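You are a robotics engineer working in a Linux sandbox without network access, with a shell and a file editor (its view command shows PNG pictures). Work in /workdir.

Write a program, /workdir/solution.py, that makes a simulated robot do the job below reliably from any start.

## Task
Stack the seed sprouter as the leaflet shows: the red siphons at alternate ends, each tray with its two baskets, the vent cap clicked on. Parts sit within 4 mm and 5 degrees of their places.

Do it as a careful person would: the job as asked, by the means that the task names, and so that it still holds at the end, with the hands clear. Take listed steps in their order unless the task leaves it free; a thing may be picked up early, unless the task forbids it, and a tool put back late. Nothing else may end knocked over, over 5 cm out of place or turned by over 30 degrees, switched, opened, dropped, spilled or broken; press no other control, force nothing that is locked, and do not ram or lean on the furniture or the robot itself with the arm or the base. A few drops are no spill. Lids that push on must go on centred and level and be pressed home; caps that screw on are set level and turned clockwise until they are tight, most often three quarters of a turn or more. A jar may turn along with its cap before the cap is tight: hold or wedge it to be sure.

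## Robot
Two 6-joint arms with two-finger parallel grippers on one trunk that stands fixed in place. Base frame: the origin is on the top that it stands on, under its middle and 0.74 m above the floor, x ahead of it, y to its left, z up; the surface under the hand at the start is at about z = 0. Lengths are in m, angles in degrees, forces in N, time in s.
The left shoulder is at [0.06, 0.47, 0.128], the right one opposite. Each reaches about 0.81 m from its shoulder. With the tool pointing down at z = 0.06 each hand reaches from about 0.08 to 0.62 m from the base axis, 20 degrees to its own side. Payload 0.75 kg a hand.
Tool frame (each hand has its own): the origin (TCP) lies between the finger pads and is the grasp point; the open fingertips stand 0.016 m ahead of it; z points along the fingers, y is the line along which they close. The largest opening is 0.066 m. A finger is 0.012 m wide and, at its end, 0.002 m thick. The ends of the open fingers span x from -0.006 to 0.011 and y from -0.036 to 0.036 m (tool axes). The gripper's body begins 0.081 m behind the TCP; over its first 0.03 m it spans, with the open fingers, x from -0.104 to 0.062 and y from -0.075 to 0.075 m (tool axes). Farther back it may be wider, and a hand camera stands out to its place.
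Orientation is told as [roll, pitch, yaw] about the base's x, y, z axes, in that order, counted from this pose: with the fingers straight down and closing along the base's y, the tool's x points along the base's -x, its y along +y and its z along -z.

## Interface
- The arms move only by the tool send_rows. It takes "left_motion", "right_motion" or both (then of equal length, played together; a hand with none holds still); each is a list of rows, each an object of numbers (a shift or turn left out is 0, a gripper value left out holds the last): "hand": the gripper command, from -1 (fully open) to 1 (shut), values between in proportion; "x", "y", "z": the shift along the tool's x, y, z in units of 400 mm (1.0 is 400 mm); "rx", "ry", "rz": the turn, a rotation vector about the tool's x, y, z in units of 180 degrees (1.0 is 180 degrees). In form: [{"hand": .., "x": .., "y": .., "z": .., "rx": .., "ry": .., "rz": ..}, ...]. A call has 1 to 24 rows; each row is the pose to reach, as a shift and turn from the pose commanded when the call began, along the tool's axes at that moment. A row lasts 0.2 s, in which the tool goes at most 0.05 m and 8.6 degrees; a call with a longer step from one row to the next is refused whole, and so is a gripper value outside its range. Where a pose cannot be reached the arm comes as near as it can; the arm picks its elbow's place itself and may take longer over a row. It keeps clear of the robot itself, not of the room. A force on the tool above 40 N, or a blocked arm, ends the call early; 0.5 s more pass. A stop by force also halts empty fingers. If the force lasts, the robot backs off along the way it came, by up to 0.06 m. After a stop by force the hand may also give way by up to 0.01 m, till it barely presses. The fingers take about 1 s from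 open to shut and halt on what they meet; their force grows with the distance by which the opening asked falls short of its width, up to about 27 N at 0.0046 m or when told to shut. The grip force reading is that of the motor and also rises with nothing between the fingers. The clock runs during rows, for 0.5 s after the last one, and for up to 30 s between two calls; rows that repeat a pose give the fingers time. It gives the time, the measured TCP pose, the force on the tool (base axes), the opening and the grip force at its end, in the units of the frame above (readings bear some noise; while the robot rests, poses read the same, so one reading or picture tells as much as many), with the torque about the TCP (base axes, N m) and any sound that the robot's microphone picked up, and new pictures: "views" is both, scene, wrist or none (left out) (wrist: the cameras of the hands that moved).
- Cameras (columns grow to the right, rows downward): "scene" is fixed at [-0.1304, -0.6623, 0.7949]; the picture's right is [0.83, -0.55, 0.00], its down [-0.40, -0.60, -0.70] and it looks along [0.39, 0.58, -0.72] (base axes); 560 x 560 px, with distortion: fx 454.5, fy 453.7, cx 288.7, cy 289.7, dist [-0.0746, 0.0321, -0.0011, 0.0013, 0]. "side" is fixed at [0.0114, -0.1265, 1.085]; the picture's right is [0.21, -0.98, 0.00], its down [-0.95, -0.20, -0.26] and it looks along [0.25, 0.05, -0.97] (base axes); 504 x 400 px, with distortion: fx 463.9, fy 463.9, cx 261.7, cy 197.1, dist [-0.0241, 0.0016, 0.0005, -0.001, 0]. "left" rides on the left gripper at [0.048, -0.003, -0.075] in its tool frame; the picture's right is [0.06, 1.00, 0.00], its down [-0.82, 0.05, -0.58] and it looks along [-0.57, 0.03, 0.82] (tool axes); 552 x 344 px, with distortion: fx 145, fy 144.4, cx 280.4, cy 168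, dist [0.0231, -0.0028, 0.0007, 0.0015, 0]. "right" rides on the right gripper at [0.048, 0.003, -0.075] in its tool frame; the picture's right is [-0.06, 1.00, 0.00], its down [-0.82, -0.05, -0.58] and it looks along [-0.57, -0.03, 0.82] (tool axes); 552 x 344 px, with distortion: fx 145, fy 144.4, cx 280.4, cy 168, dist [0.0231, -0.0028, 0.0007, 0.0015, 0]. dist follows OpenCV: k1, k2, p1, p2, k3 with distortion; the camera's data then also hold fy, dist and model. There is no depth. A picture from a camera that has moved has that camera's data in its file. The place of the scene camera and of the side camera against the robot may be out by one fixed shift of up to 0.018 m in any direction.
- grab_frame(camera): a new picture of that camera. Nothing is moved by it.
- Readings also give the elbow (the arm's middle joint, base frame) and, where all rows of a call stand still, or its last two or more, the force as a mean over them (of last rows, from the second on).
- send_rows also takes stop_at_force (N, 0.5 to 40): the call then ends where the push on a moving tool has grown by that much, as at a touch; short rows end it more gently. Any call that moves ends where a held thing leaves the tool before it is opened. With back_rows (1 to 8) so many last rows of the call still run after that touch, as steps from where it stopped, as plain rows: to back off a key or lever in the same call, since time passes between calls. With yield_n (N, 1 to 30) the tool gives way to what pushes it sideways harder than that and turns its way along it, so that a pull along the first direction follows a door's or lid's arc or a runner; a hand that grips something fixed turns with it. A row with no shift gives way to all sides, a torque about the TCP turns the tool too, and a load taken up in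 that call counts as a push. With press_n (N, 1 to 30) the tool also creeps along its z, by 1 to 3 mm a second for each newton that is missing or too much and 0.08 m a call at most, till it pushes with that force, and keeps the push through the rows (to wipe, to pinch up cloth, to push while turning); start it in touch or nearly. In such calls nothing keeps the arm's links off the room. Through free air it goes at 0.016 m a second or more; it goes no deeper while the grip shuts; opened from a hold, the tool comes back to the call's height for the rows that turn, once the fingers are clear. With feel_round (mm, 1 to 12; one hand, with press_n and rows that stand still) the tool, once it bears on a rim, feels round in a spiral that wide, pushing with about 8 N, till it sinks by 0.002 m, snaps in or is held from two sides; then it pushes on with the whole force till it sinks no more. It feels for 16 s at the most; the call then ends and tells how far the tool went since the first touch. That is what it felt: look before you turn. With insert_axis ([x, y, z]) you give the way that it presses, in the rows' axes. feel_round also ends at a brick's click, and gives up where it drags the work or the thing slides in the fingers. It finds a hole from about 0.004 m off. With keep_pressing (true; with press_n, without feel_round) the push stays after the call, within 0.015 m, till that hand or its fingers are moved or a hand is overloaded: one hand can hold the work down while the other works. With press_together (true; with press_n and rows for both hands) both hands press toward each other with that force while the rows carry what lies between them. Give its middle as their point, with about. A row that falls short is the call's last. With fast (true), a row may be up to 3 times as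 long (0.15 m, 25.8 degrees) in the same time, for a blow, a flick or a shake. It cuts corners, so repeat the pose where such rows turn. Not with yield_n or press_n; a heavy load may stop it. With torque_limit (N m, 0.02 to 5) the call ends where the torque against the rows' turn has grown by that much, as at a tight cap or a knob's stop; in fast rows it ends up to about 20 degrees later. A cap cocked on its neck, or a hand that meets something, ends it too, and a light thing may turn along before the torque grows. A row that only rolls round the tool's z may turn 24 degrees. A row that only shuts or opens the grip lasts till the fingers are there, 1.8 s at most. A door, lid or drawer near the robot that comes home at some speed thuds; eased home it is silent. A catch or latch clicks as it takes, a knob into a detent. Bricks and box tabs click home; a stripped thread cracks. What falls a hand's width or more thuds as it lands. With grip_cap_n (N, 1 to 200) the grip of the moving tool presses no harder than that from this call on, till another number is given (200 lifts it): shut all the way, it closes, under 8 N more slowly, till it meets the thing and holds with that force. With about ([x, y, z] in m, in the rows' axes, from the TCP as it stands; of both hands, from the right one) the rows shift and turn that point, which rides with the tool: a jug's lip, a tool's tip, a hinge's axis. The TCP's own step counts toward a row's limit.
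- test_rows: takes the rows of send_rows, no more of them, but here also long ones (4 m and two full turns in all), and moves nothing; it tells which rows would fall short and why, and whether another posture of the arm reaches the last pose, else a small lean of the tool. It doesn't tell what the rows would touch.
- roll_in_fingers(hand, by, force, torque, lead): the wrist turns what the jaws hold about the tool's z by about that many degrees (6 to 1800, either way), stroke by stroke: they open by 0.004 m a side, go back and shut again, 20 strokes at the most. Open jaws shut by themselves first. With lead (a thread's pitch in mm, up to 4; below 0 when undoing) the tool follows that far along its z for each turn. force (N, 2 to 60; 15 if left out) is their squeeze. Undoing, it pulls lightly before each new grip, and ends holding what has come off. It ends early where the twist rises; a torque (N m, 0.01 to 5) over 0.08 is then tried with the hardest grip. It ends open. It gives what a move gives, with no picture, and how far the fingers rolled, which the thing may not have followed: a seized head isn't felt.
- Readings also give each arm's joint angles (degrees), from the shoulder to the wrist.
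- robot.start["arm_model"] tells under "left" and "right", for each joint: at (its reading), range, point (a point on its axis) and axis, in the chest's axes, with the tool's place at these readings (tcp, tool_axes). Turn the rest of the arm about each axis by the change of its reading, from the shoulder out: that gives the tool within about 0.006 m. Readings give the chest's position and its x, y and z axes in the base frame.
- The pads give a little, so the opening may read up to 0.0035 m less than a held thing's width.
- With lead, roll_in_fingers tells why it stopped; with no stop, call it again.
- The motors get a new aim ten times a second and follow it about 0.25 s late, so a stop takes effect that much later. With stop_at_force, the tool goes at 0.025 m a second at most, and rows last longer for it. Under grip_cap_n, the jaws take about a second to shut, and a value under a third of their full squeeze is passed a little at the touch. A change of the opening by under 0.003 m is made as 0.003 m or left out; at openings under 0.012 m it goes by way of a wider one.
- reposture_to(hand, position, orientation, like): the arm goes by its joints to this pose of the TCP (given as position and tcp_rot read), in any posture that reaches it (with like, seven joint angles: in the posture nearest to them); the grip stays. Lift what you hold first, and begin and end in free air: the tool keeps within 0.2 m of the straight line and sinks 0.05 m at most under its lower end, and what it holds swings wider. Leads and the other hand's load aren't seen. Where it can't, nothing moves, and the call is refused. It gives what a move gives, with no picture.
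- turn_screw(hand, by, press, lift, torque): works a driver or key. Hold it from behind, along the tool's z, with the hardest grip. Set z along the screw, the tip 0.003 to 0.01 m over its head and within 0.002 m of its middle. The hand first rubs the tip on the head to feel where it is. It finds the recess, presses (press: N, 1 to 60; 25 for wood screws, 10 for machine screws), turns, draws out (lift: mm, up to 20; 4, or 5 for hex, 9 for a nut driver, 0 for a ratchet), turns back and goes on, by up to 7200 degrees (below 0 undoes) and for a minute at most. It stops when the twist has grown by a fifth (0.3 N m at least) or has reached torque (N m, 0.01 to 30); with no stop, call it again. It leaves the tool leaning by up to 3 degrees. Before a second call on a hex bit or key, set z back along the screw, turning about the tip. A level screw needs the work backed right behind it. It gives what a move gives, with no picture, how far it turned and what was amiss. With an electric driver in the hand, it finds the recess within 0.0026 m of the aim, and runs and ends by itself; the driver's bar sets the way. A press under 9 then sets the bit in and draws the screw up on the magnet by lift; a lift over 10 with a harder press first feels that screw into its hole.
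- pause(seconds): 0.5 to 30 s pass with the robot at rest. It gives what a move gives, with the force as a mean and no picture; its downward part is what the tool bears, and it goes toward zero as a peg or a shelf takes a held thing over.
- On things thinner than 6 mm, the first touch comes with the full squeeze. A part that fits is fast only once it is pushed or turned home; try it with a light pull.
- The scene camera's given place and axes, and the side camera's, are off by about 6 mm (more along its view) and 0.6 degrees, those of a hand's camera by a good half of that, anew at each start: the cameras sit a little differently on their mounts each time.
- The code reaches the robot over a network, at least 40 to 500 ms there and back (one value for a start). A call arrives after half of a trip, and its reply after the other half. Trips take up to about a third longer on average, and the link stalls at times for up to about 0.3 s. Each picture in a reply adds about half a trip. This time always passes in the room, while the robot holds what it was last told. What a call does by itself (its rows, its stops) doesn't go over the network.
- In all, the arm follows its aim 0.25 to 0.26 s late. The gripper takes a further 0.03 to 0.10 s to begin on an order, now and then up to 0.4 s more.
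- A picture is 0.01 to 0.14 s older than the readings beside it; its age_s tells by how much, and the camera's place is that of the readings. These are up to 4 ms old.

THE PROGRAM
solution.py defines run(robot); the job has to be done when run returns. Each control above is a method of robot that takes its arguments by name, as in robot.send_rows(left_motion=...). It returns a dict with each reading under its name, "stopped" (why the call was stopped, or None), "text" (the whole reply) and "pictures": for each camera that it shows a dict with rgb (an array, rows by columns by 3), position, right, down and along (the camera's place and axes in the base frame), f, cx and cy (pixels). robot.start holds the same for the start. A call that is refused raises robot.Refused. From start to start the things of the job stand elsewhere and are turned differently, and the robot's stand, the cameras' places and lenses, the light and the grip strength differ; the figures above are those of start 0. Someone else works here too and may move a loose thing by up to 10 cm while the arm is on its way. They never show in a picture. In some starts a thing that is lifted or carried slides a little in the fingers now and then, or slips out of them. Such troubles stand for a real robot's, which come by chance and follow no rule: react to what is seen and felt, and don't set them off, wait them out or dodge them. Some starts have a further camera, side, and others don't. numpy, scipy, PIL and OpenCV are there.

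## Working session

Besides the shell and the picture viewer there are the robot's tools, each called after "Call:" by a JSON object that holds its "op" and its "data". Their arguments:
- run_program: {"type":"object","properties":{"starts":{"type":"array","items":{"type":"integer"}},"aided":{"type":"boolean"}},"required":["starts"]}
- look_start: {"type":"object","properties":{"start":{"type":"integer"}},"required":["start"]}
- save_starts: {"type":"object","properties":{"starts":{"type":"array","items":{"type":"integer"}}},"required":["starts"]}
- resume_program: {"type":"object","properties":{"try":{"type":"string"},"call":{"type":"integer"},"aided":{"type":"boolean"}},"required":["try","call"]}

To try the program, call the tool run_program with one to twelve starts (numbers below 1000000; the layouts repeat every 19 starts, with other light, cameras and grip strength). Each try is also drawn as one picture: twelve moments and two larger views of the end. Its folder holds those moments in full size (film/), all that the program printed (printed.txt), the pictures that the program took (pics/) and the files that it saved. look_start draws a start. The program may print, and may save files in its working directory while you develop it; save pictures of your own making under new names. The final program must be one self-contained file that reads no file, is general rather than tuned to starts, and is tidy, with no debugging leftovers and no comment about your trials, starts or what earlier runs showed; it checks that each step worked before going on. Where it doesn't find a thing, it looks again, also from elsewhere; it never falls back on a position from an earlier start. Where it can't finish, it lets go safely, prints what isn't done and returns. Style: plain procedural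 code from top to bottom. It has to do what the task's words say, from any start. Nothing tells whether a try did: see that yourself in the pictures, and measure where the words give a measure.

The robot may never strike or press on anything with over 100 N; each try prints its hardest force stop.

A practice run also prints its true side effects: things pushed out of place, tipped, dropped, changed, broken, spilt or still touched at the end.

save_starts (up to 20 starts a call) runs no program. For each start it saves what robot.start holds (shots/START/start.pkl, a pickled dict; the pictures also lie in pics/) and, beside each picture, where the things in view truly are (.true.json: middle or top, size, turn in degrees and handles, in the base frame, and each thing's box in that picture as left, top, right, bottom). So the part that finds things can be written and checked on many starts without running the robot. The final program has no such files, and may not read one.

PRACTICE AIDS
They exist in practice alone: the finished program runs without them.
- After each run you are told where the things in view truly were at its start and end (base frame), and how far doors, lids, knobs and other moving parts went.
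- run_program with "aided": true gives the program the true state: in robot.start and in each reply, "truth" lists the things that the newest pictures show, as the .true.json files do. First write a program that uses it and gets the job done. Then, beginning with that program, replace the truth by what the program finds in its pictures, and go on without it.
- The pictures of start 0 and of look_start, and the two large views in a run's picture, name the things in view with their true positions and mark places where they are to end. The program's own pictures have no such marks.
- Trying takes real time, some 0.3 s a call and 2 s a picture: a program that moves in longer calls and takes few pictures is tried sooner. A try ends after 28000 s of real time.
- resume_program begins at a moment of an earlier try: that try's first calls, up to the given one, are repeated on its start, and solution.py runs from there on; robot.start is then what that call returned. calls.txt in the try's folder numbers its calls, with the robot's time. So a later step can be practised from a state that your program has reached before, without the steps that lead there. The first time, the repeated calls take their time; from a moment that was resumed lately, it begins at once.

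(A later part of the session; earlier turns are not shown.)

```bash
cd /workdir; cat src/p3*.py
```

```text
# ---------------------------------------------------------------- pictures

SEEN = 0.6
FAINTEST = 2.0


def camera_pose(picture):
    T = pose(picture["position"])
    axes = np.array([picture["right"], picture["down"], picture["along"]]).T
    T[:3, :3] = Rotation.from_matrix(axes).as_matrix()
    return T


def pixels(view, points):
    """Projects points given in the camera's frame."""
    lens = view["lens"]
    depth = np.maximum(points[..., 2], 1e-4)
    x, y = np.clip(points[..., 0] / depth, -3, 3), np.clip(points[..., 1] / depth, -3, 3)
    k1, k2, p1, p2, k3 = lens["dist"]
    r2 = np.minimum(x * x + y * y, 7)
    gain = 1 + r2 * (k1 + r2 * (k2 + r2 * k3))
    u = lens["f"] * (x * gain + 2 * p1 * x * y + p2 * (r2 + 2 * x * x)) + lens["cx"]
    v = lens["fy"] * (y * gain + p1 * (r2 + 2 * y * y) + 2 * p2 * x * y) + lens["cy"]
    return np.stack([u, v], -1).astype(np.float32)


def sample(image, uv, border=cv2.BORDER_REPLICATE):
    if len(uv) == 0:
        return np.zeros(uv.shape[:-1] + image.shape[2:], np.float32)
    if uv.ndim == 2:
        return sample(image, uv[None], border)[0]
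    return cv2.remap(image, uv.astype(np.float32), None, cv2.INTER_LINEAR, borderMode=border)


def camera_frames(view):
    """The frames at which the nodes of the arm's errors act; the last one is the camera."""
    arm = view["arm"]
    frames = chain(arm, view["q"])
    mount = frames[7] @ arm["mount"] @ arm["errors"][7]["T"]
    return frames[:7] + [mount, mount @ arm["errors"][8]["T"]]


def make_view(arm, picture):
    """Prepares a picture: its colours are balanced so that the mat is grey."""
    view = dict(arm=arm, lens=picture, width=arm["width"],
                q=model_joints(arm, camera_pose(picture) @ inv(arm["mount"])))
    open_view(view)
    rgb = cv2.GaussianBlur(picture["rgb"].astype(np.float32), (0, 0), 0.6)
    ground = np.mgrid[-0.1:0.7:0.01, -0.55:0.55:0.01, 0:1].reshape(3, -1).T
    uv = pixels(view, apply(inv(camera_frames(view)[-1]), ground))
    seen = sample(rgb, uv[sample(view["free"], uv, cv2.BORDER_CONSTANT) > 0.99])
    if arm["held"] is None and len(seen) > 100:
        arm["mat"] = np.median(seen[seen.sum(1) <= np.percentile(seen.sum(1), 60)], axis=0) + 1
    mat = arm["mat"]
    view["rgb"] = rgb * (mat.mean() / mat)
    view["mat"] = mat.mean()
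    view["channels"] = {name: view["rgb"] @ np.float32(mix) for name, mix in CHANNELS.items()}
    light = view["channels"]["pale"] + np.float32(view["mat"])
    for name, channel in view["channels"].items():
        channel *= 80 / view["mat"] if name in COLOURLESS else 160 / light
    return view


def open_view(view):
    """Gives the view an error of its own in the filter, and masks the fingers."""
    arm = view["arm"]
    reset_node(arm["errors"][8], np.eye(4), spread(0.3, 0.3, 0.12, 0.12))
    to_camera = inv(arm["mount"] @ arm["errors"][7]["T"])
    free = np.zeros(view["lens"]["rgb"].shape[:2], np.float32)
    free[2:-2, 2:-2] = 1
    for piece in finger_pieces(view["width"]):
        points = apply(to_camera, piece)
        points = np.vstack([points + d * MM for d in (X, -X, Y, -Y)])
        cv2.fillConvexPoly(free, cv2.convexHull(pixels(view, points).astype(np.int32)), 0)
    view["free"] = cv2.erode(free, np.ones((3, 3)))


def world_pose(thing):
    """A held thing's pose is kept in the frame of its hand's camera."""
    arm = thing["hand"]
    if arm is None:
        return thing["T"]
    return tool_pose(arm) @ arm["mount"] @ arm["errors"][7]["T"] @ thing["T"]


def predict(view, thing):
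    """The thing's pose in the camera's frame, and how the filter's nodes move it."""
    jacobian = np.zeros((6, len(FILTER["cov"])))
    if "at" in thing:
        jacobian[:, thing["at"]] = np.eye(6)
    if thing["hand"] is view["arm"]:
        return thing["T"], jacobian
    frames = camera_frames(view)
    to_thing = inv(world_pose(thing))
    for node, frame in zip(view["arm"]["errors"], frames):
        jacobian[:, node["at"]] = -adjoint(to_thing @ frame)
    return inv(to_thing @ frames[-1]), jacobian


def neighbours(view, thing):
    """The other things near the line of sight, with their poses in the camera's frame."""
    to_camera = inv(camera_frames(view)[-1])
    poses = [(other, other["T"] if other["hand"] is view["arm"] else to_camera @ world_pose(other))
             for other in THINGS if other is not thing and other is not thing["inside"]]
    middle = apply(predict(view, thing)[0], thing["body"]["middle"])
    near = []
    for other, T in poses:
        centre = apply(T, other["body"]["middle"])
        apart = np.arccos(np.clip(centre @ middle / norm(centre) / norm(middle), -1, 1))
        if apart < 0.1 + 1.3 * (other["radius"] / norm(centre) + thing["radius"] / norm(middle)):
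            near.append((other, T))
    return near


def visible_outline(view, thing, T, others):
    """The free part of a thing's outline: pixels, outward normals, and their motion per twist."""
    step = 2 * max(norm(T[:3, 3]), 0.08) / view["lens"]["f"]
    step = min(step, thing["radius"] / 6)
    points, tangent, normal = silhouette(thing["shape"], inv(T)[:3, 3], step)
    total = len(points)
    uv = pixels(view, apply(T, points))
    keep = (sample(view["free"], uv, cv2.BORDER_CONSTANT) > 0.99) & (apply(T, points)[:, 2] > 0.02)
    for other, U in others:
        confusing = other["channel"] and thing["channel"] in ("pale", other["channel"])
        for out in (0, 1.2 * step):
            probe = apply(inv(U) @ T, points + normal * out)
            keep &= entry(other["body"], inv(U)[:3, 3], probe) >= (np.inf if confusing else 1)
    points, tangent, normal, uv = points[keep], tangent[keep], normal[keep], uv[keep]
    motion = np.stack([pixels(view, apply(T, points + d * MM)) - pixels(view, apply(T, points - d * MM))
                       for d in (X, Y, Z)], -1) / (2 * MM)
    along = np.einsum("nij,nj->ni", motion, tangent)
    across = np.c_[along[:, 1], -along[:, 0]] / (norm(along, axis=1)[:, None] + 1e-9)
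    across *= np.sign(np.einsum("ni,nij,nj->n", across, motion, normal))[:, None]
    push = np.einsum("ni,nij->nj", across, motion)
    return uv, across, np.c_[push, np.cross(points, push)], len(uv) / max(total, 1)


def nearest_edges(view, channel, uv, across, reach):
    """Along each normal, the offset and the strength of the best edge that is brighter inside."""
    s = np.arange(-2 * reach.max(initial=1) - 1, 2 * reach.max(initial=1) + 1.01, 0.25)
    line = uv[:, None] + s[:, None] * across[:, None]
    profile = sample(view["channels"][channel], line)
    free = sample(view["free"], line, cv2.BORDER_CONSTANT)[:, 2:-2] > 0.5
    slope, s = (profile[:, :-4] - profile[:, 4:]) * free, s[2:-2]
    left, middle, right = slope[:, :-2], slope[:, 1:-1], slope[:, 2:]
    peak = (middle >= left) & (middle > right) & (middle > 0) & free[:, :-2] & free[:, 2:]
    worth = np.sqrt(middle * peak) * np.exp(-0.5 * (s[1:-1] / reach[:, None]) ** 2)
    i, k = np.arange(len(uv)), worth.argmax(1)
    a, b, c = left[i, k], middle[i, k], right[i, k]
    return s[1:-1][k] + 0.125 * np.clip((a - c) / (a - 2 * b + c - 1e-9), -1, 1), b * peak[i, k]


def fit_outlines(view, things):
    """Fits the things' outlines to the picture together, within what the filter allows.

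    Gives a record for each thing that is in view, and the prior covariance of their twists.
    """
    fits = []
    for thing in things:
        T, jacobian = predict(view, thing)
        fit = dict(thing=thing, T=T, jacobian=jacobian, others=neighbours(view, thing))
        if len(visible_outline(view, thing, T, fit["others"])[0]) >= 12:
            fits.append(fit)
    if not fits:
        return [], None
    # Each fit has seven unknowns: the twist, and how far the edges are shifted outward by blur.
    jacobian = np.vstack([np.pad(fit["jacobian"], ((0, 1), (0, 0))) for fit in fits])
    prior = jacobian @ FILTER["cov"] @ jacobian.T
    for k, fit in enumerate(fits):
        fit["rows"] = slice(7 * k, 7 * k + 7)
        prior[fit["rows"], fit["rows"]] += model_error(fit["thing"], fit["T"])
    stiffness, x = inv(prior), np.zeros(len(prior))
    for limit in (12, 7, 4.5, 3, 2, 1.3, 1, 1):
        for fit in fits:
            match_edges(view, fit, x[fit["rows"]], prior[fit["rows"], fit["rows"]], limit)
        for narrowing in (1, 0.5, 0.3, 0.3):
            information, pull = stiffness.copy(), np.zeros(len(x))
            for fit in fits:
                J, rows = fit["motion"], fit["rows"]
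                miss = (J @ x[rows] - fit["goal"]) / np.maximum(0.35, narrowing * fit["reach"])
                weight = fit["clear"] / (1 + miss ** 2) / (0.3 ** 2 * max(1, len(J) / 40))
                fit["information"], fit["pull"] = (J.T * weight) @ J, (J.T * weight) @ fit["goal"]
                information[rows, rows] += fit["information"]
                pull[rows] = fit["pull"]
            x = np.linalg.solve(information, pull)
    for fit in fits:
        fit["shift"] = x[fit["rows"]]
        fit["support"] = support(fit)
    return fits, prior


def model_error(thing, T):
    """How far one fit may be off for reasons that all its edges share."""
    far = norm(T[:3, 3])
    cov = np.pad(spread(0.05 + 0.5 * far, 0.05 + 0.5 * far, 0.1 + 2 * far, 0.1 + 0.5 * far), (0, 1))
    cov[:3, :3] += np.outer(inv(T)[:3, 3], inv(T)[:3, 3]) * 0.004 ** 2
    cov[6, 6] = 0.3 ** 2
    if "at" not in thing:
        cov[:6, :6] += thing["doubt"]
    return cov


def match_edges(view, fit, shift, prior, limit):
    thing = fit["thing"]
    T = fit["T"] @ pose(shift[:3], shift[3:6])
    uv, across, motion, fit["share"] = visible_outline(view, thing, T, fit["others"])
    motion = np.c_[motion, np.ones(len(uv))]
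    reach = np.clip(1.5 * np.sqrt(np.einsum("ni,ij,nj->n", motion, prior, motion)), 1, limit)
    offset, strength = nearest_edges(view, thing["channel"], uv, across, reach)
    fit.update(motion=motion, reach=reach, goal=offset + motion[:, :6] @ shift[:6],
               clear=strength > FAINTEST, strength=strength)


def on_edge(fit):
    return fit["clear"] & (abs(fit["motion"] @ fit["shift"] - fit["goal"]) < 0.9)


def support(fit):
    """The share of the outline that lies on an edge, in the direction where it is least."""
    if len(fit["goal"]) < 12 or abs(fit["shift"][6]) > 1.6:
        return 0.0
    good = on_edge(fit)
    level = fit["motion"][:, [0, 1, 5]] / [1, 1, fit["thing"]["radius"]]
    floor = np.eye(3) * 0.02 * (level ** 2).sum()
    ratio = np.linalg.solve(level.T @ level + floor, level[good].T @ level[good] + floor * good.mean())
    return np.linalg.eigvals(ratio).real.min()


def observe(view, things):
    """Refines the filter with those outlines that are seen where expected. Gives all fits."""
    fits, prior = fit_outlines(view, things)
    taken = [fit for fit in fits if fit["support"] > SEEN]
    if taken:
        rows = np.concatenate([np.r_[fit["rows"]] for fit in taken])
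        prior = prior[np.ix_(rows, rows)]
        posterior = inv(inv(prior) + block_diag(*(fit["information"] for fit in taken)))
        jacobian = np.vstack([np.pad(fit["jacobian"], ((0, 1), (0, 0))) for fit in taken])
        shift = posterior @ np.concatenate([fit["pull"] for fit in taken])
        update_filter(jacobian, prior, shift, posterior)
    return fits
```

```bash
cd /workdir; cat src/p4*.py src/p5*.py
```

```text
# ---------------------------------------------------------------- finding things

def new_thing(kind, T, sort=None, channel=None):
    body = BODIES[kind]
    return dict(kind=kind, sort=sort, channel=channel, T=T, hand=None, shape=SHAPES.get(kind),
                body=body, radius=norm(body["corners"] - body["middle"], axis=1).max(),
                seen=0, missed=0, stub_votes=0.0, placed=False, base=TABLE, inside=None, tried=[])


def forget(thing):
    THINGS[:] = [other for other in THINGS if other is not thing]


def on_plane(view, image, xs, ys, z):
    """The image as it lies on a level plane, and where it is in free view."""
    grid = np.stack(np.meshgrid(xs, ys, [z], indexing="ij"), -1)[:, :, 0]
    points = apply(inv(camera_frames(view)[-1]), grid)
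    uv = pixels(view, points)
    free = (sample(view["free"], uv, cv2.BORDER_CONSTANT) > 0.99) & (points[..., 2] > 0.02)
    return sample(image, uv), free


def edge_maps(view, channel, xs, ys, z, slack):
    """For 24 directions, how well an edge that faces that way shows near each cell of a plane."""
    image, free = on_plane(view, view["channels"][channel], xs, ys, z)
    gx, gy = cv2.Sobel(image, -1, 0, 1, scale=1 / 8), cv2.Sobel(image, -1, 1, 0, scale=1 / 8)
    size = np.sqrt(gx * gx + gy * gy + 3.0 ** 2)
    maps = []
    for a in np.arange(24) * np.pi / 12:
        facing = np.maximum(-(gx * np.float32(np.cos(a)) + gy * np.float32(np.sin(a))) / size, 0)
        near = cv2.dilate(facing * facing * facing * free, np.ones((slack, slack)))
        maps.append(np.where(free, near, np.float32(np.nan)))
    return np.array(maps)


def candidates(view, sort, level):
    """The most likely poses of a sort of part that stands on a level plane."""
    kind, _, channel, _ = SORTS[sort]
    rings = np.array(OUTLINES[kind]) * MM + Z * level
    if kind in ROUND:
        facing, along, yaws = np.arange(12) * np.pi / 6, 0, [0.0]
    else:
        facing, along = np.repeat(np.arange(4) * np.pi / 2, 6), np.tile(np.linspace(-0.75, 0.75, 6), 4)
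        yaws = np.arange(0, 180, 6) * DEG
    unit = np.array([np.cos(facing) - along * np.sin(facing), np.sin(facing) + along * np.cos(facing)])
    cell, cells, border = 2.5 * MM, 170, 48
    eye = camera_frames(view)[-1][:3, 3]
    xs, ys = (eye[k] + np.arange(-cells, cells + 1) * cell for k in (0, 1))
    maps = [edge_maps(view, channel, xs, ys, z, 5 if length > 0.1 else 3) for length, _, z in rings]
    inside, free = on_plane(view, view["channels"][channel], xs, ys, (level + rings[0, 2]) / 2)
    likely = cv2.dilate(inside * free, np.ones((7, 7))) > (100 if channel in COLOURLESS else 10)
    stride = 1 if kind in ROUND else 2
    i, j = np.array(np.nonzero(likely[border:-border:stride, border:-border:stride])) * stride + border
    found = []
    for yaw in yaws:
        angle, edges, outward = facing + yaw, [], []
        for (length, width, z), edge_map in zip(rings, maps):
            offsets = upright(0, 0, 0, yaw)[:2, :2] @ (unit * [[length], [width]]) / 2 / cell
            I, J = np.round(offsets)[:, None].astype(int) + np.array([i, j])[:, :, None]
            edges.append(edge_map[np.round(angle * 12 / np.pi).astype(int) % 24, I, J])
            outward.append(((I - cells) * np.cos(angle) + (J - cells) * np.sin(angle)) / (eye[2] - z))
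        edge = np.where(outward[0] > outward[1], *edges)
        score = np.nan_to_num(edge, nan=0.25).mean(1) * (np.isnan(edge).mean(1) < 0.45)
        found += [(score[k], xs[i[k]], ys[j[k]], yaw) for k in np.nonzero(score > 0.4)[0]]
    best = []
    for _, x, y, yaw in sorted(found, reverse=True):
        if len(best) < 6 and all(np.hypot(x - T[0, 3], y - T[1, 3]) > 15 * MM for T in best):
            best.append(upright(x, y, level, yaw))
    return best


def tint(view, T, points):
    uv = pixels(view, apply(T, points))
    colours = sample(view["rgb"], uv[sample(view["free"], uv, cv2.BORDER_CONSTANT) > 0.99])
    if len(colours) < 6:
        return np.full(2, np.nan)
    r, g, b = np.median(colours, axis=0)
    return np.array([r - g, (r + g) / 2 - b]) * 3 / (r + g + b + 1)


def looks_right(view, thing, T):
    """Whether the colours in and around the outline at T are those of the part on the mat."""
    points, _, normal = silhouette(thing["shape"], inv(T)[:3, 3], thing["radius"] / 8)
    middle = thing["shape"][0]["middle"]
    within = tint(view, T, middle + (points - middle) * (0.92 if thing["kind"] == "basket" else 0.6))
    own = SORTS[thing["sort"]][3]
    return (norm(within - own) < 0.15 + 0.5 * norm(own)
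            and norm(tint(view, T, points + normal * 8 * MM)) < 0.3)


def overlap(a, b):
    """Whether the middle of one thing stands within the other."""
    for outer, inner in ((a, b), (b, a)):
        point = apply(inv(world_pose(outer)) @ world_pose(inner), inner["body"]["middle"])
        if distance(outer["body"], point) < 4 * MM:
            return True
    return False


def discover(view, sort, level=0.0, inside=None):
    """Gives the parts of a sort that the view shows and that are not yet known."""
    kind, _, channel, _ = SORTS[sort]
    found = []
    for T in candidates(view, sort, level):
        thing = new_thing(kind, T, sort, channel)
        thing.update(doubt=spread(3, 0.05, 0.02, 3), inside=inside)
        if any(overlap(thing, other) for other in THINGS if other is not inside):
            continue
        for fit in fit_outlines(view, [thing])[0]:
            relative = fit["T"] @ pose(fit["shift"][:3], fit["shift"][3:6])
            if fit["support"] > 0.68 and fit["share"] > 0.55 and looks_right(view, thing, relative):
                add_node(thing, T, spread(100, 0.05, 0.02, 60))
                jacobian = predict(view, thing)[1][[0, 1, 5]]
                narrow_filter(jacobian, np.diag([4 * MM, 4 * MM, 4 * DEG]) ** 2)
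                THINGS.append(thing)
                found.append(thing)
    return found


def turn_about(thing):
    half_turn = upright(0, 0, 0, np.pi)
    thing["T"] = thing["T"] @ half_turn
    FILTER["cov"][thing["at"]] = adjoint(half_turn) @ FILTER["cov"][thing["at"]]
    FILTER["cov"][:, thing["at"]] = FILTER["cov"][:, thing["at"]] @ adjoint(half_turn).T


def vote_on_stub(view, tray):
    """Turns a tray about if the black hole of its stub shows at the other end."""
    T = predict(view, tray)[0]
    holes = np.mgrid[-3:3.1, -3:3.1, 0:1].reshape(3, -1).T * MM
    for end in (1, -1):
        centres = holes + STUB * (end, 1, 1)
        uv = pixels(view, apply(T, centres[:, None] + np.vstack([0 * X, disc(9, 0)])))
        if sample(view["free"], uv, cv2.BORDER_CONSTANT).min() > 0.99:
            pale = sample(view["channels"]["pale"], uv)
            dark = (1 - pale[:, 0] / np.percentile(pale[:, 1:], 30, axis=1)).max()
            tray["stub_votes"] += end * (min(dark, 0.3) - 0.08)
    if tray["stub_votes"] < 0:
        tray["stub_votes"] *= -1
        turn_about(tray)


def track(view):
    """Refines everything that is near, and counts what was and what was not seen."""
    near = [thing for thing in THINGS if thing["shape"] and thing["hand"] in (None, view["arm"])
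            and norm(predict(view, thing)[0][:3, 3]) < 0.45]
    for thing in THINGS:
        thing["fit"] = None
    for fit in observe(view, near):
        thing = fit["thing"]
        thing["fit"] = fit
        if fit["support"] > SEEN:
            thing["seen"] += 1
            if thing["kind"] == "tray" and thing["hand"] is None and not thing["placed"]:
                vote_on_stub(view, thing)
        elif fit["support"] < 0.35 and fit["share"] > 0.5:
            thing["missed"] += 1


def of_sort(sort):
    return [thing for thing in THINGS if thing["sort"] == sort]


def merit(thing):
    """How much speaks for a thing being there."""
    return thing["seen"] - 2 * thing["missed"]


def study(views, sorts):
    """Goes through the views, finds the parts of these sorts, and keeps the best of each."""
    for thing in THINGS:
        thing.update(seen=0, missed=0, stub_votes=0.0)
    for view in views:
        open_view(view)
        track(view)
        wanted = [sort for sort in sorts if sum(merit(thing) > 2 for thing in of_sort(sort)) < SORTS[sort][1]]
        if sum((discover(view, sort) for sort in wanted), []):
            track(view)
        for thing in list(THINGS):
            if thing["missed"] > thing["seen"]:
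                forget(thing)
    for sort in sorts:
        for rank, thing in enumerate(sorted(of_sort(sort), key=merit, reverse=True)):
            if rank >= SORTS[sort][1] or merit(thing) < 1:
                forget(thing)


def find_leaflet(views):
    """The leaflet's foot is a straight edge with the mat in front of it, and it has two ends."""
    cell = 5 * MM
    xs, ys = np.arange(0.3, 0.75, cell), np.arange(-0.7, 0.7, cell)
    total, weight = np.zeros((2, len(xs), len(ys)), np.float32)
    for view in views:
        pale, free = on_plane(view, view["channels"]["pale"], xs, ys, 0.0)
        behind, before = np.roll(pale, -1, 0), np.roll(pale, 1, 0)
        free &= np.roll(free, -1, 0) & np.roll(free, 1, 0)
        total += free * np.clip(np.log((behind + 1) / (before + 1)) / 0.4, 0, 1)
        weight += free
    edge = total / (weight + 0.5)
    best = (0, 0, 0, 0)
    for slant in np.arange(-20, 21) * DEG:
        kernel = np.zeros((41, 121), np.float32)
        for s in range(-56, 57):
            kernel[20 - round(s * np.sin(slant)), 60 + round(s * np.cos(slant))] += 1 if abs(s) <= 42 else -1
        score = cv2.filter2D(edge, -1, kernel / 85, borderType=cv2.BORDER_CONSTANT)
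        i, j = np.unravel_index(score.argmax(), score.shape)
        best = max(best, (score[i, j], xs[i], ys[j], slant))
    score, x, y, slant = best
    if score > 0.3:
        T = upright(x, y, 0, slant - np.pi / 2) @ pose(Y * 96.5 * MM)
        THINGS.append(new_thing("leaflet", T, channel="pale"))
    return score


# ---------------------------------------------------------------- moving among the things

def block(xs, ys, zs, step=15):
    """Points on the faces of a box, from measures in mm."""
    axes = [np.linspace(low, high, 2 + int((high - low) / step)) for low, high in (xs, ys, zs)]
    grid = np.stack(np.meshgrid(*axes), -1).reshape(-1, 3)
    return grid[((grid == grid.min(0)) | (grid == grid.max(0))).any(1)] * MM


HAND = np.vstack([block((-32, 32), (-73, 73), (-113, -81)), block((34, 62), (-15, 15), (-110, -66)),
                  block((-108, -40), (-26, 26), (-155, -98)),
                  block((-40, 40), (-35, 35), (-230, -115), 30)])
FOCUS = pose(np.array([3, 0, 28]) * MM)


def finger_points(width):
    pieces = finger_pieces(width)
    slopes = [np.linspace(piece[:4], piece[4:8], 9).reshape(-1, 3) for piece in pieces[::3]]
    return np.vstack(pieces + slopes)


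def load_points(thing, in_tool):
    corners = thing["body"]["corners"]
    return apply(in_tool, block(*np.c_[corners.min(0), corners.max(0)] / MM, 12))


def in_hand(arm):
    """The pose of the held thing in the tool's frame."""
    return inv(tool_pose(arm)) @ world_pose(arm["held"])


def things_near(points, margin):
    """The standing things that may lie within margin of the points."""
    things = [thing for thing in THINGS if thing["hand"] is None]
    middles = np.array([thing["T"][:3, :3] @ thing["body"]["middle"] + thing["T"][:3, 3] for thing in things])
    beyond = np.maximum(np.maximum(points.min(0) - middles, middles - points.max(0)), 0)
    return [thing for thing, far in zip(things, norm(beyond, axis=1)) if far < thing["radius"] + margin]


def gap_to(thing, points):
    return distance(thing["body"], apply(inv(thing["T"]), points)).min()


def clearance(arm, q, points, near=()):
    """The least gap, up to 30 mm, between the things and the arm with these points of its fingers and load.

    The points may come close to the things in near, and dip into the first of them if it is a tray.
    """
    frames = chain(arm, q)
    body, points = apply(frames[-1], HAND), apply(frames[-1], points)
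    forearm = np.linspace(frames[3][:3, 3], frames[5][:3, 3], 8)
    gaps = [30 * MM, body[:, 2].min(), points[:, 2].min() + 25 * MM * bool(near)]
    gaps += [gap_to(thing, forearm) - 40 * MM for thing in things_near(forearm, 70 * MM) if thing["kind"] != "turret"]
    gaps += [gap_to(thing, body) for thing in things_near(body, 30 * MM)]
    gaps += [gap_to(thing, points) for thing in things_near(points, 30 * MM)
             if not any(thing is other for other in near)]
    if near and near[0]["kind"] == "tray":
        local = apply(inv(near[0]["T"]), points)
        within = (np.array([85, 43]) * MM - abs(local[:, :2])).min(1)
        gaps.append(np.maximum(local[:, 2] - 46 * MM, within).min() + 4 * MM)
    return min(gaps)


def within_reach(arm, T):
    """The pose, drawn in towards the shoulder if it is too far out for the elbow or the wrist."""
    inward = (arm["shoulder"] - T[:3, 3] + arm["lengths"][2] * T[:3, 2]) * (1, 1, 0)
    for _ in range(40):
        q = true_joints(arm, T, 1)
        if q[2] > 17 * DEG and q[4] < 119 * DEG:
            break
        T = pose(inward * 5 * MM / norm(inward)) @ T
    return T


def levelled(T, in_tool):
    """The tool pose T, turned about the held thing so that this stands upright."""
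    held = T @ in_tool
    return upright(*held[:3, 3], yaw_of(held)) @ inv(in_tool)


def route(arm, start, goal, points, in_tool=None):
    """The lowest free way between two sets of joints, as a list of joints; None if there is none."""
    count = 2 + rows_needed(arm, start, goal, 25 * MM, 10 * DEG)
    tools = [chain(arm, q)[-1] for q in np.linspace(start, goal, count)]
    if in_tool is not None:
        tools[1:-1] = [levelled(T, in_tool) for T in tools[1:-1]]
    ends = [(chain(arm, q)[-1][:3, 3], clearance(arm, q, points)) for q in (start, goal)]
    low = min(place[2] for place, _ in ends)
    for height in np.r_[0, np.arange(low + 0.02, 0.36, 0.02)]:
        rise, fall = ([raised(T, lift) for lift in np.arange(0.02, height - T[2, 3], 0.02)]
                      for T in (tools[0], tools[-1]))
        path = [start]
        for T in rise + [raised(T, max(height - T[2, 3], 0)) for T in tools] + fall[::-1]:
            q = joints_for(arm, within_reach(arm, T), 2)
            needed = min([25 * MM] + [gap - 3 * MM + 0.2 * norm(T[:3, 3] - place) for place, gap in ends])
            if q is None or abs(q - path[-1]).max() > 40 * DEG or clearance(arm, q, points) < needed:
                break
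            path.append(q)
        else:
            return [q for q in path if min(abs(q - start).max(), abs(q - goal).max()) > 1.5 * DEG] + [goal]
    return None


def detour(arm, start, goal, points, in_tool):
    """A way round: by a pose beside one of its ends, or else by the arm's place of rest."""
    ends = [chain(arm, q)[-1] for q in (goal, start)]
    shifts = [pose((far * np.cos(a), far * np.sin(a), far / 2))
              for far in (0.06, 0.12) for a in np.array([1, 2, 0, -1, 3, -2]) * arm["side"] * np.pi / 4]
    for via in [joints_for(arm, shift @ T) for shift in shifts for T in ends] + [rest_joints(arm)]:
        if via is not None and clearance(arm, via, points) > 20 * MM:
            there = route(arm, start, via, points, in_tool)
            onward = there and route(arm, via, goal, points, in_tool)
            if onward:
                return there + onward
    return None


def rest_joints(arm):
    return joints_for(arm, hand_at(0.22, arm["side"] * 0.43, 0.24, -arm["side"] * 20 * DEG))


def hand_at(x, y, z, yaw, pitch=0.0):
    T = upright(x, y, z, yaw) @ pose(turn=-Y * pitch)
    T[:3, :3] = T[:3, :3] @ DOWN
    return T


def travel(robot, arm, goal):
    """Takes the arm to the joints goal, over whatever is in the way. The other arm makes room."""
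    for other in ARMS.values():
        if other is not arm and not other["resting"]:
            rest(robot, other)
    arm["resting"] = False
    move_freely(robot, arm, goal)


def rest(robot, arm):
    move_freely(robot, arm, rest_joints(arm))
    arm["resting"] = True


def carried_points(arm):
    """Points of the fingers and of what they hold, in the tool's frame."""
    load = [load_points(arm["held"], in_hand(arm))] if arm["held"] else []
    return np.vstack([finger_points(arm["width"])] + load)


def way_to(arm, goal):
    points, in_tool = carried_points(arm), in_hand(arm) if arm["held"] else None
    return route(arm, arm["q"], goal, points, in_tool) or detour(arm, arm["q"], goal, points, in_tool)


def move_freely(robot, arm, goal):
    if not arm["synced"]:
        reposture(robot, arm, arm["q"])
    path = way_to(arm, goal)
    if path is None:
        raise Trouble(f"the {arm['name']} arm has no free way")
    follow(robot, arm, path)


def miss(arm, q, T):
    """How far the point ahead of the fingers is from where T has it, as a twist in base axes."""
    now, goal = chain(arm, q)[-1] @ FOCUS, T @ FOCUS
    return np.r_[goal[:3, 3] - now[:3, 3], twist(goal @ inv(now))[3:]]


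def closest_joints(arm, q, T, free):
    """Brings the tool as near to T as the free joints can; a little tilt is cheap."""
    weights = 1 / np.array([0.15 * MM, 0.15 * MM, 1 * MM, 1 * DEG, 1 * DEG, 0.2 * DEG])
    q = q.copy()
    for _ in range(3):
        frames = chain(arm, q)
        point = (frames[-1] @ FOCUS)[:3, 3]
        axes = np.array([frame[:3, :3] @ axis for frame, axis in zip(frames[1:], AXES)])
        levers = point - np.array([frame[:3, 3] for frame in frames[1:7]])
        jacobian = np.c_[np.cross(axes, levers), axes].T[:, free]
        q[free] += np.linalg.lstsq(jacobian * weights[:, None], miss(arm, q, T) * weights, rcond=None)[0]
    return q


JERK = np.array([0.15, 0.25, 0.35, 0.11, 0.13, 0.25]) * DEG
BACK = np.array([0, 0, 0, 0.7, 0.9, 0.7]) * DEG


def settle(robot, arm, T, slack=1.0):
    """Brings the tool exactly to T. The joints move in small jerks, so this takes a few tries."""
    for attempt in range(12):
        free = abs(closest_joints(arm, arm["q"], T, np.ones(6, bool)) - arm["q"]) > JERK * slack
        free[3:] = True
        change = closest_joints(arm, arm["q"], T, free) - arm["q"]
        change *= abs(change) > JERK * slack * (1 + 0.05 * attempt)
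        if not change.any():
            return
        run_up = np.sign(change) * np.maximum(BACK - abs(change), 0)
        follow(robot, arm, [arm["q"] - run_up] * bool(run_up.any()) + [arm["q"] + change], 10 * MM)


def glide(robot, arm, T, step=10 * MM, learn=True):
    """Moves the tool straight to T. Joints that would hardly move are left as they are."""
    start = tool_pose(arm)
    shift, turn = twist(inv(start) @ T).reshape(2, 3)
    free = abs(reach(arm, within_reach(arm, T)) - arm["q"]) > JERK
    free[3:] = True
    path = [arm["q"]]
    for s in np.linspace(0, 1, 2 + int(norm(shift) / step))[1:]:
        path.append(closest_joints(arm, path[-1], within_reach(arm, start @ pose(shift * s, turn * s)), free))
    follow(robot, arm, path[1:], step * 1.1, learn)


def swung(arm, T, lift):
    """The pose from which the shoulder alone brings the tool down by lift to T."""
    q = reach(arm, T)
    q[1] -= lift / norm((T @ FOCUS)[:2, 3] - arm["shoulder"][:2])
    return chain(arm, q)[-1]


def dip(robot, arm, T):
    """Lowers the tool to the height of T by the shoulder alone, so that it cannot stray."""
    q = arm["q"].copy()
    q[1] -= miss(arm, q, T)[2] / norm((T @ FOCUS)[:2, 3] - arm["shoulder"][:2])
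    follow(robot, arm, [q], 3 * MM, learn=False)


def press_home(robot, arm):
    """Pushes down by the shoulder, harder and harder until a catch snaps, and eases off again."""
    light = arm["order"]
    while not arm["snapped"] and arm["push"] < 24 and arm["order"][1] < light[1] + 7 * DEG:
        send(robot, arm, [arm["order"] + np.eye(6)[1] * 0.6 * DEG] * 2)
    send(robot, arm, list(np.linspace(arm["order"], light, 5)))
```

```bash
cd /workdir; cat src/p6*.py src/p7*.py
```

```text
# ---------------------------------------------------------------- choosing a grip

# The leaflet's steps: each sort of part, and its seat on the uppermost tier of the stack.
STEPS = [step for level, colour in enumerate(("green", "orange", "purple")) for step in (
    ("tray", upright(0, 0, 41 * MM, np.pi) if level else upright(0, 0, 47 * MM)),
    (colour + " basket", upright(-56.5 * MM, 0, 9 * MM)),
    (colour + " basket", upright(7.5 * MM, 0, 9 * MM)),
    ("siphon", upright(STUB[0], 0, 9 * MM)))]
STEPS += [("lid", upright(0, 0, 41 * MM)), ("vent cap", upright(0, 0, 10 * MM))]
TIERS = ("dish", "tray", "lid")
TABLE = dict(kind="table", T=np.eye(4))

# For each kind: the point that the pads take (the divider of a tray, the tab of a basket, the
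# knob of the lid) in mm, the turns that leave the thing the same in degrees, and its grips.
# A grip is the hand's turn on the thing, the thickness held, the opening to come with, a cost.
GRIPS = {
    "tray": ((-25, 0, 23), (0,), [(90, 5.5, 28, 0), (-90, 5.5, 28, 0)]),
    "basket": ((0, 0, 23), (0, 180), [(90, 7, 26, 0), (0, 21, 38, 4)]),
    "siphon": ((0, 0, 18), range(0, 360, 15), [(0, 19, 34, 0)]),
    "lid": ((0, 0, 19), (0, 180), [(turn, 22, 44, 0) for turn in range(0, 180, 30)]),
    "cap": ((0, 0, 13), range(0, 360, 15), [(0, 32, 50, 0)]),
}
PAD = pose(np.array([3, 0, 8]) * MM)
HOVER = 60 * MM


def stacked():
    return [thing for thing in THINGS if thing["placed"]]


def tiers():
    return sorted((thing for thing in stacked() if thing["kind"] in TIERS), key=lambda thing: thing["T"][2, 3])


def loose(sort):
    return [thing for thing in of_sort(sort) if not thing["placed"]]


def hover(arm, T):
    return within_reach(arm, raised(T, HOVER))


def is_inside(thing, base):
    return base["kind"] == "tray" and thing["kind"] not in TIERS


def depth_of(thing, base):
    """How far the fingers have to go straight down to a thing that is on base."""
    return 45 * MM if is_inside(thing, base) else 22 * MM


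def stance_cost(arm, T, points, near, depth):
    """What speaks against the tool going straight down by depth to T; inf if it cannot."""
    cost = 0
    for tool in (raised(T, depth), T, hover(arm, T)):
        q = joints_for(arm, tool, 1)
        if q is None or room_in_joints(q) < 5 * DEG:
            return np.inf
        gap = clearance(arm, q, points, near)
        if gap < 5 * MM:
            return np.inf
        cost = max(cost, (max(25 * MM - gap, 0) / (10 * MM)) ** 2
                   + (max(25 * DEG - room_in_joints(q), 0) / (15 * DEG)) ** 2)
    return cost


def best_turn(arm, thing, T, base, grip, opening):
    """The cost and the turn of the best way to stand at a thing that is at T, on base."""
    near = [thing] if base is TABLE else [base, thing] + stacked()
    fingers, depth = finger_points(opening), depth_of(thing, base)
    best = (np.inf, 0)
    for turn in GRIPS[thing["kind"]][1]:
        if best[0] > 0:
            tool = T @ upright(0, 0, 0, turn * DEG) @ grip
            best = min(best, (stance_cost(arm, tool, fingers, near, depth), turn * DEG))
    return best


def best_plan(thing, start, base, seat, limit=np.inf):
    """The best way to take a thing from start to its seat on base, if one costs less than limit."""
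    point, _, grips = GRIPS[thing["kind"]]
    origin = thing["base"] if start is thing["T"] else TABLE
    plan = None
    for pitch in np.array([0, 8, -8, 16, -16, 24, -24, 32, -32, 40, -40, 48, -48]) * DEG:
        for spin, thickness, opening, grip_cost in grips:
            grip = hand_at(*np.array(point) * MM, spin * DEG, pitch) @ inv(PAD)
            for arm in ARMS.values():
                key = (arm["name"], spin, pitch)
                cost = grip_cost + (pitch / (16 * DEG)) ** 2
                cost += sum(4 * (key[0] == old[0]) + 4 * (key == old) for old in thing["tried"])
                if cost >= limit:
                    continue
                pick_cost, a = best_turn(arm, thing, start, origin, grip, opening * MM)
                if cost + pick_cost >= limit:
                    continue
                place_cost, b = best_turn(arm, thing, base["T"] @ seat, base, grip, opening * MM)
                if cost + pick_cost + place_cost < limit:
                    limit = cost + pick_cost + place_cost
                    plan = dict(arm=arm, thing=thing, grip=upright(0, 0, 0, a) @ grip, base=base,
                                seat=seat @ upright(0, 0, 0, b - a), thickness=thickness * MM,
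                                opening=opening * MM, cost=limit, key=key, nudge=np.zeros(3))
    return plan


def free_spots(thing):
    """Upright poses on the mat with room around them, the handiest first."""
    here = world_pose(thing)
    points = load_points(thing, np.eye(4))
    grid = np.mgrid[0.1:0.47:0.03, -0.42:0.43:0.03].reshape(2, -1).T
    way = norm(grid - here[:2, 3], axis=1) + 2 * np.maximum(0.25 - norm(grid - tiers()[0]["T"][:2, 3], axis=1), 0)
    for x, y in grid[np.argsort(way)]:
        for turn in (0,) if thing["kind"] in ROUND else (0, 45, -45, 90):
            spot = upright(x, y, 0, yaw_of(here) + turn * DEG)
            if all(distance(other["body"], apply(inv(other["T"]) @ spot, points)).min() > 18 * MM
                   for other in THINGS if other is not thing and other["hand"] is None):
                yield spot


def grown_stack(step):
    """The tiers that will have been added to the stack when this step's turn comes."""
    tower = tiers()
    for sort, seat in [(sort, seat) for sort, seat in STEPS[:step] if sort in TIERS][len(tower) - 1:]:
        tower.append(dict(new_thing(sort, tower[-1]["T"] @ seat), placed=True))
    return tower[len(tiers()):]


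def plan_step(thing, start, step, limit=np.inf):
    """The best way from start to the seat of a step, with the stack as high as it will be by then."""
    added = grown_stack(step)
    THINGS.extend(added)
    plan = best_plan(thing, start, tiers()[-1], STEPS[step][1], limit)
    for tier in added:
        forget(tier)
    return plan


def plan_relay(thing, step, limit):
    """The best way to a free spot from which a thing can be stacked, if both cost less than limit."""
    least = 0
    if thing["base"] is TABLE:
        least = cost_of(best_plan(thing, thing["T"], TABLE, thing["T"], limit)) / 2
    best = None
    for count, spot in enumerate(free_spots(thing)):
        if limit < least + 2 + count / 8:
            break
        onward = plan_step(thing, spot, step, limit - least)
        plan = onward and best_plan(thing, thing["T"], TABLE, spot, limit - onward["cost"])
        if plan:
            best, limit = plan, plan["cost"] + onward["cost"]
    return best


def cost_of(plan):
    return plan["cost"] if plan else 35


def choose(thing, step):
    """The plan for a thing: straight to its seat, or to a handier spot if that is much easier."""
    plan = plan_step(thing, thing["T"], step)
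    if cost_of(plan) > 10:
        plan = plan_relay(thing, step, cost_of(plan) - 4) or plan
    return plan


def assign(sort, first):
    """Pairs the steps from first on that need a sort of part with the parts that suit them best."""
    steps = [step for step in range(first, len(STEPS)) if STEPS[step][0] == sort][:len(loose(sort))]
    if len(loose(sort)) < 2:
        return list(zip(steps, loose(sort)))
    costs = [[cost_of(plan_step(thing, thing["T"], step)) for thing in loose(sort)] for step in steps]
    return [(steps[i], loose(sort)[j]) for i, j in zip(*linear_sum_assignment(costs))]


# ---------------------------------------------------------------- looking around

# Places of the left hand from which the table is surveyed: x, y, z, yaw and pitch.
SURVEY = [(0.33, 0.30, 0.21, 0, 25), (0.33, 0.10, 0.21, 15, 25), (0.34, 0.10, 0.20, 0, -5),
          (0.30, 0.12, 0.17, -40, 5), (0.27, 0.16, 0.17, -90, 5), (0.14, 0.17, 0.21, -130, 0),
          (0.17, 0.20, 0.23, -60, -10), (0.15, 0.20, 0.23, 0, 0), (0.26, 0.20, 0.19, 70, 0)]
LAST_SEEN = {}


def take_view(robot, arm):
    return make_view(arm, robot.grab_frame(camera=arm["name"])["pictures"][arm["name"]])


def survey(robot):
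    """Maps the table from both hands, which also calibrates the arms."""
    views = []
    for arm in ARMS.values():
        reposture(robot, arm, rest_joints(arm))
    for arm in ARMS.values():
        for x, y, z, yaw, pitch in SURVEY:
            T = hand_at(x, arm["side"] * y, z, arm["side"] * yaw * DEG, pitch * DEG)
            follow(robot, arm, [reach(arm, T)])
            views.append(take_view(robot, arm))
        follow(robot, arm, [rest_joints(arm)])
        arm["resting"] = True
    study(views, [sort for sort in SORTS if SORTS[sort][2] not in COLOURLESS])
    find_leaflet(views)
    FILTER["cov"] *= 2
    study(views, list(SORTS))
    THINGS.extend([new_thing("foot", np.eye(4)), new_thing("pole", np.eye(4))])
    THINGS.extend(new_thing("turret", upright(*arm["shoulder"][:2])) for arm in ARMS.values())


def look(robot, arm):
    view = take_view(robot, arm)
    if arm["held"]:
        allow_for_slide(view, arm["held"])
    track(view)
    return view


def allow_for_slide(view, held):
    """Lets the filter move the held thing between the pads if the picture shows that it has slid."""
    loosen_node(held, spread(0.1, 0.1, 0.1, 0.1))
    steady = FILTER["cov"].copy()
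    for firm in fit_outlines(view, [held])[0]:
        loosen_grip(view["arm"], 3, 5)
        slid = fit_outlines(view, [held])[0][0]
        if slid["support"] < SEEN or on_edge(slid).mean() < on_edge(firm).mean() + 0.07:
            FILTER["cov"] = steady


def loosen_grip(arm, slide, swing):
    """The held thing may have slid along the pads and swung between them, by so many mm and degrees."""
    at_pads = adjoint(inv(in_hand(arm)) @ PAD)
    play = np.r_[np.array([0.6, 0.1, 1]) * slide * MM, np.array([0.15, 1, 0.15]) * swing * DEG]
    loosen_node(arm["held"], at_pads @ np.diag(play ** 2) @ at_pads.T)


def in_sight(thing):
    return bool(thing["fit"]) and thing["fit"]["support"] > SEEN


def is_gone(thing):
    return bool(thing["fit"]) and thing["fit"]["support"] < 0.4


def lose(thing):
    LAST_SEEN[thing["sort"]] = world_pose(thing)[:3, 3] * (1, 1, 0)
    forget(thing)


def loosen_stack(across, yaw):
    """The stack may have slid on the mat as a whole."""
    motion = np.zeros((len(FILTER["cov"]), 6))
    for thing in stacked():
        motion[thing["at"]] = adjoint(inv(thing["T"]) @ tiers()[0]["T"])
    FILTER["cov"] += motion @ spread(across, 0, 0, yaw) @ motion.T


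def lookouts(place):
    """Arms and joints from which a place on the table can be seen."""
    for turn in (0, 60, -60):
        for arm in sorted(ARMS.values(), key=lambda arm: norm(place - arm["shoulder"])):
            bearing = np.arctan2(*(place - arm["shoulder"])[1::-1]) + turn * DEG
            for height in (0.12, 0.18, 0.24):
                T = within_reach(arm, upright(*place, bearing) @ hand_at(-0.08, 0, height, 0, 12 * DEG))
                q = joints_for(arm, T)
                if (q is not None and norm(T[:2, 3] - place[:2]) < 0.25
                        and clearance(arm, q, carried_points(arm)) > 25 * MM):
                    yield arm, q
                    break


def search(robot, sort, count):
    """Looks from more places until so many loose parts of a sort are known."""
    known = [thing["T"][:3, 3] for thing in loose(sort)] + [0.3 * X]
    near = LAST_SEEN.get(sort, known[0])
    places = np.mgrid[0.1:0.62:0.17, -0.4:0.41:0.2, 0:1].reshape(3, -1).T
    for k, place in enumerate([near] + sorted(places, key=lambda place: norm(place - near))):
        for _, (arm, q) in zip(range(1 if k else 4), lookouts(place)):
            if len(loose(sort)) >= count:
                return
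            if way_to(arm, q):
                travel(robot, arm, q)
                view = look(robot, arm)
                if discover(view, sort):
                    track(view)
```

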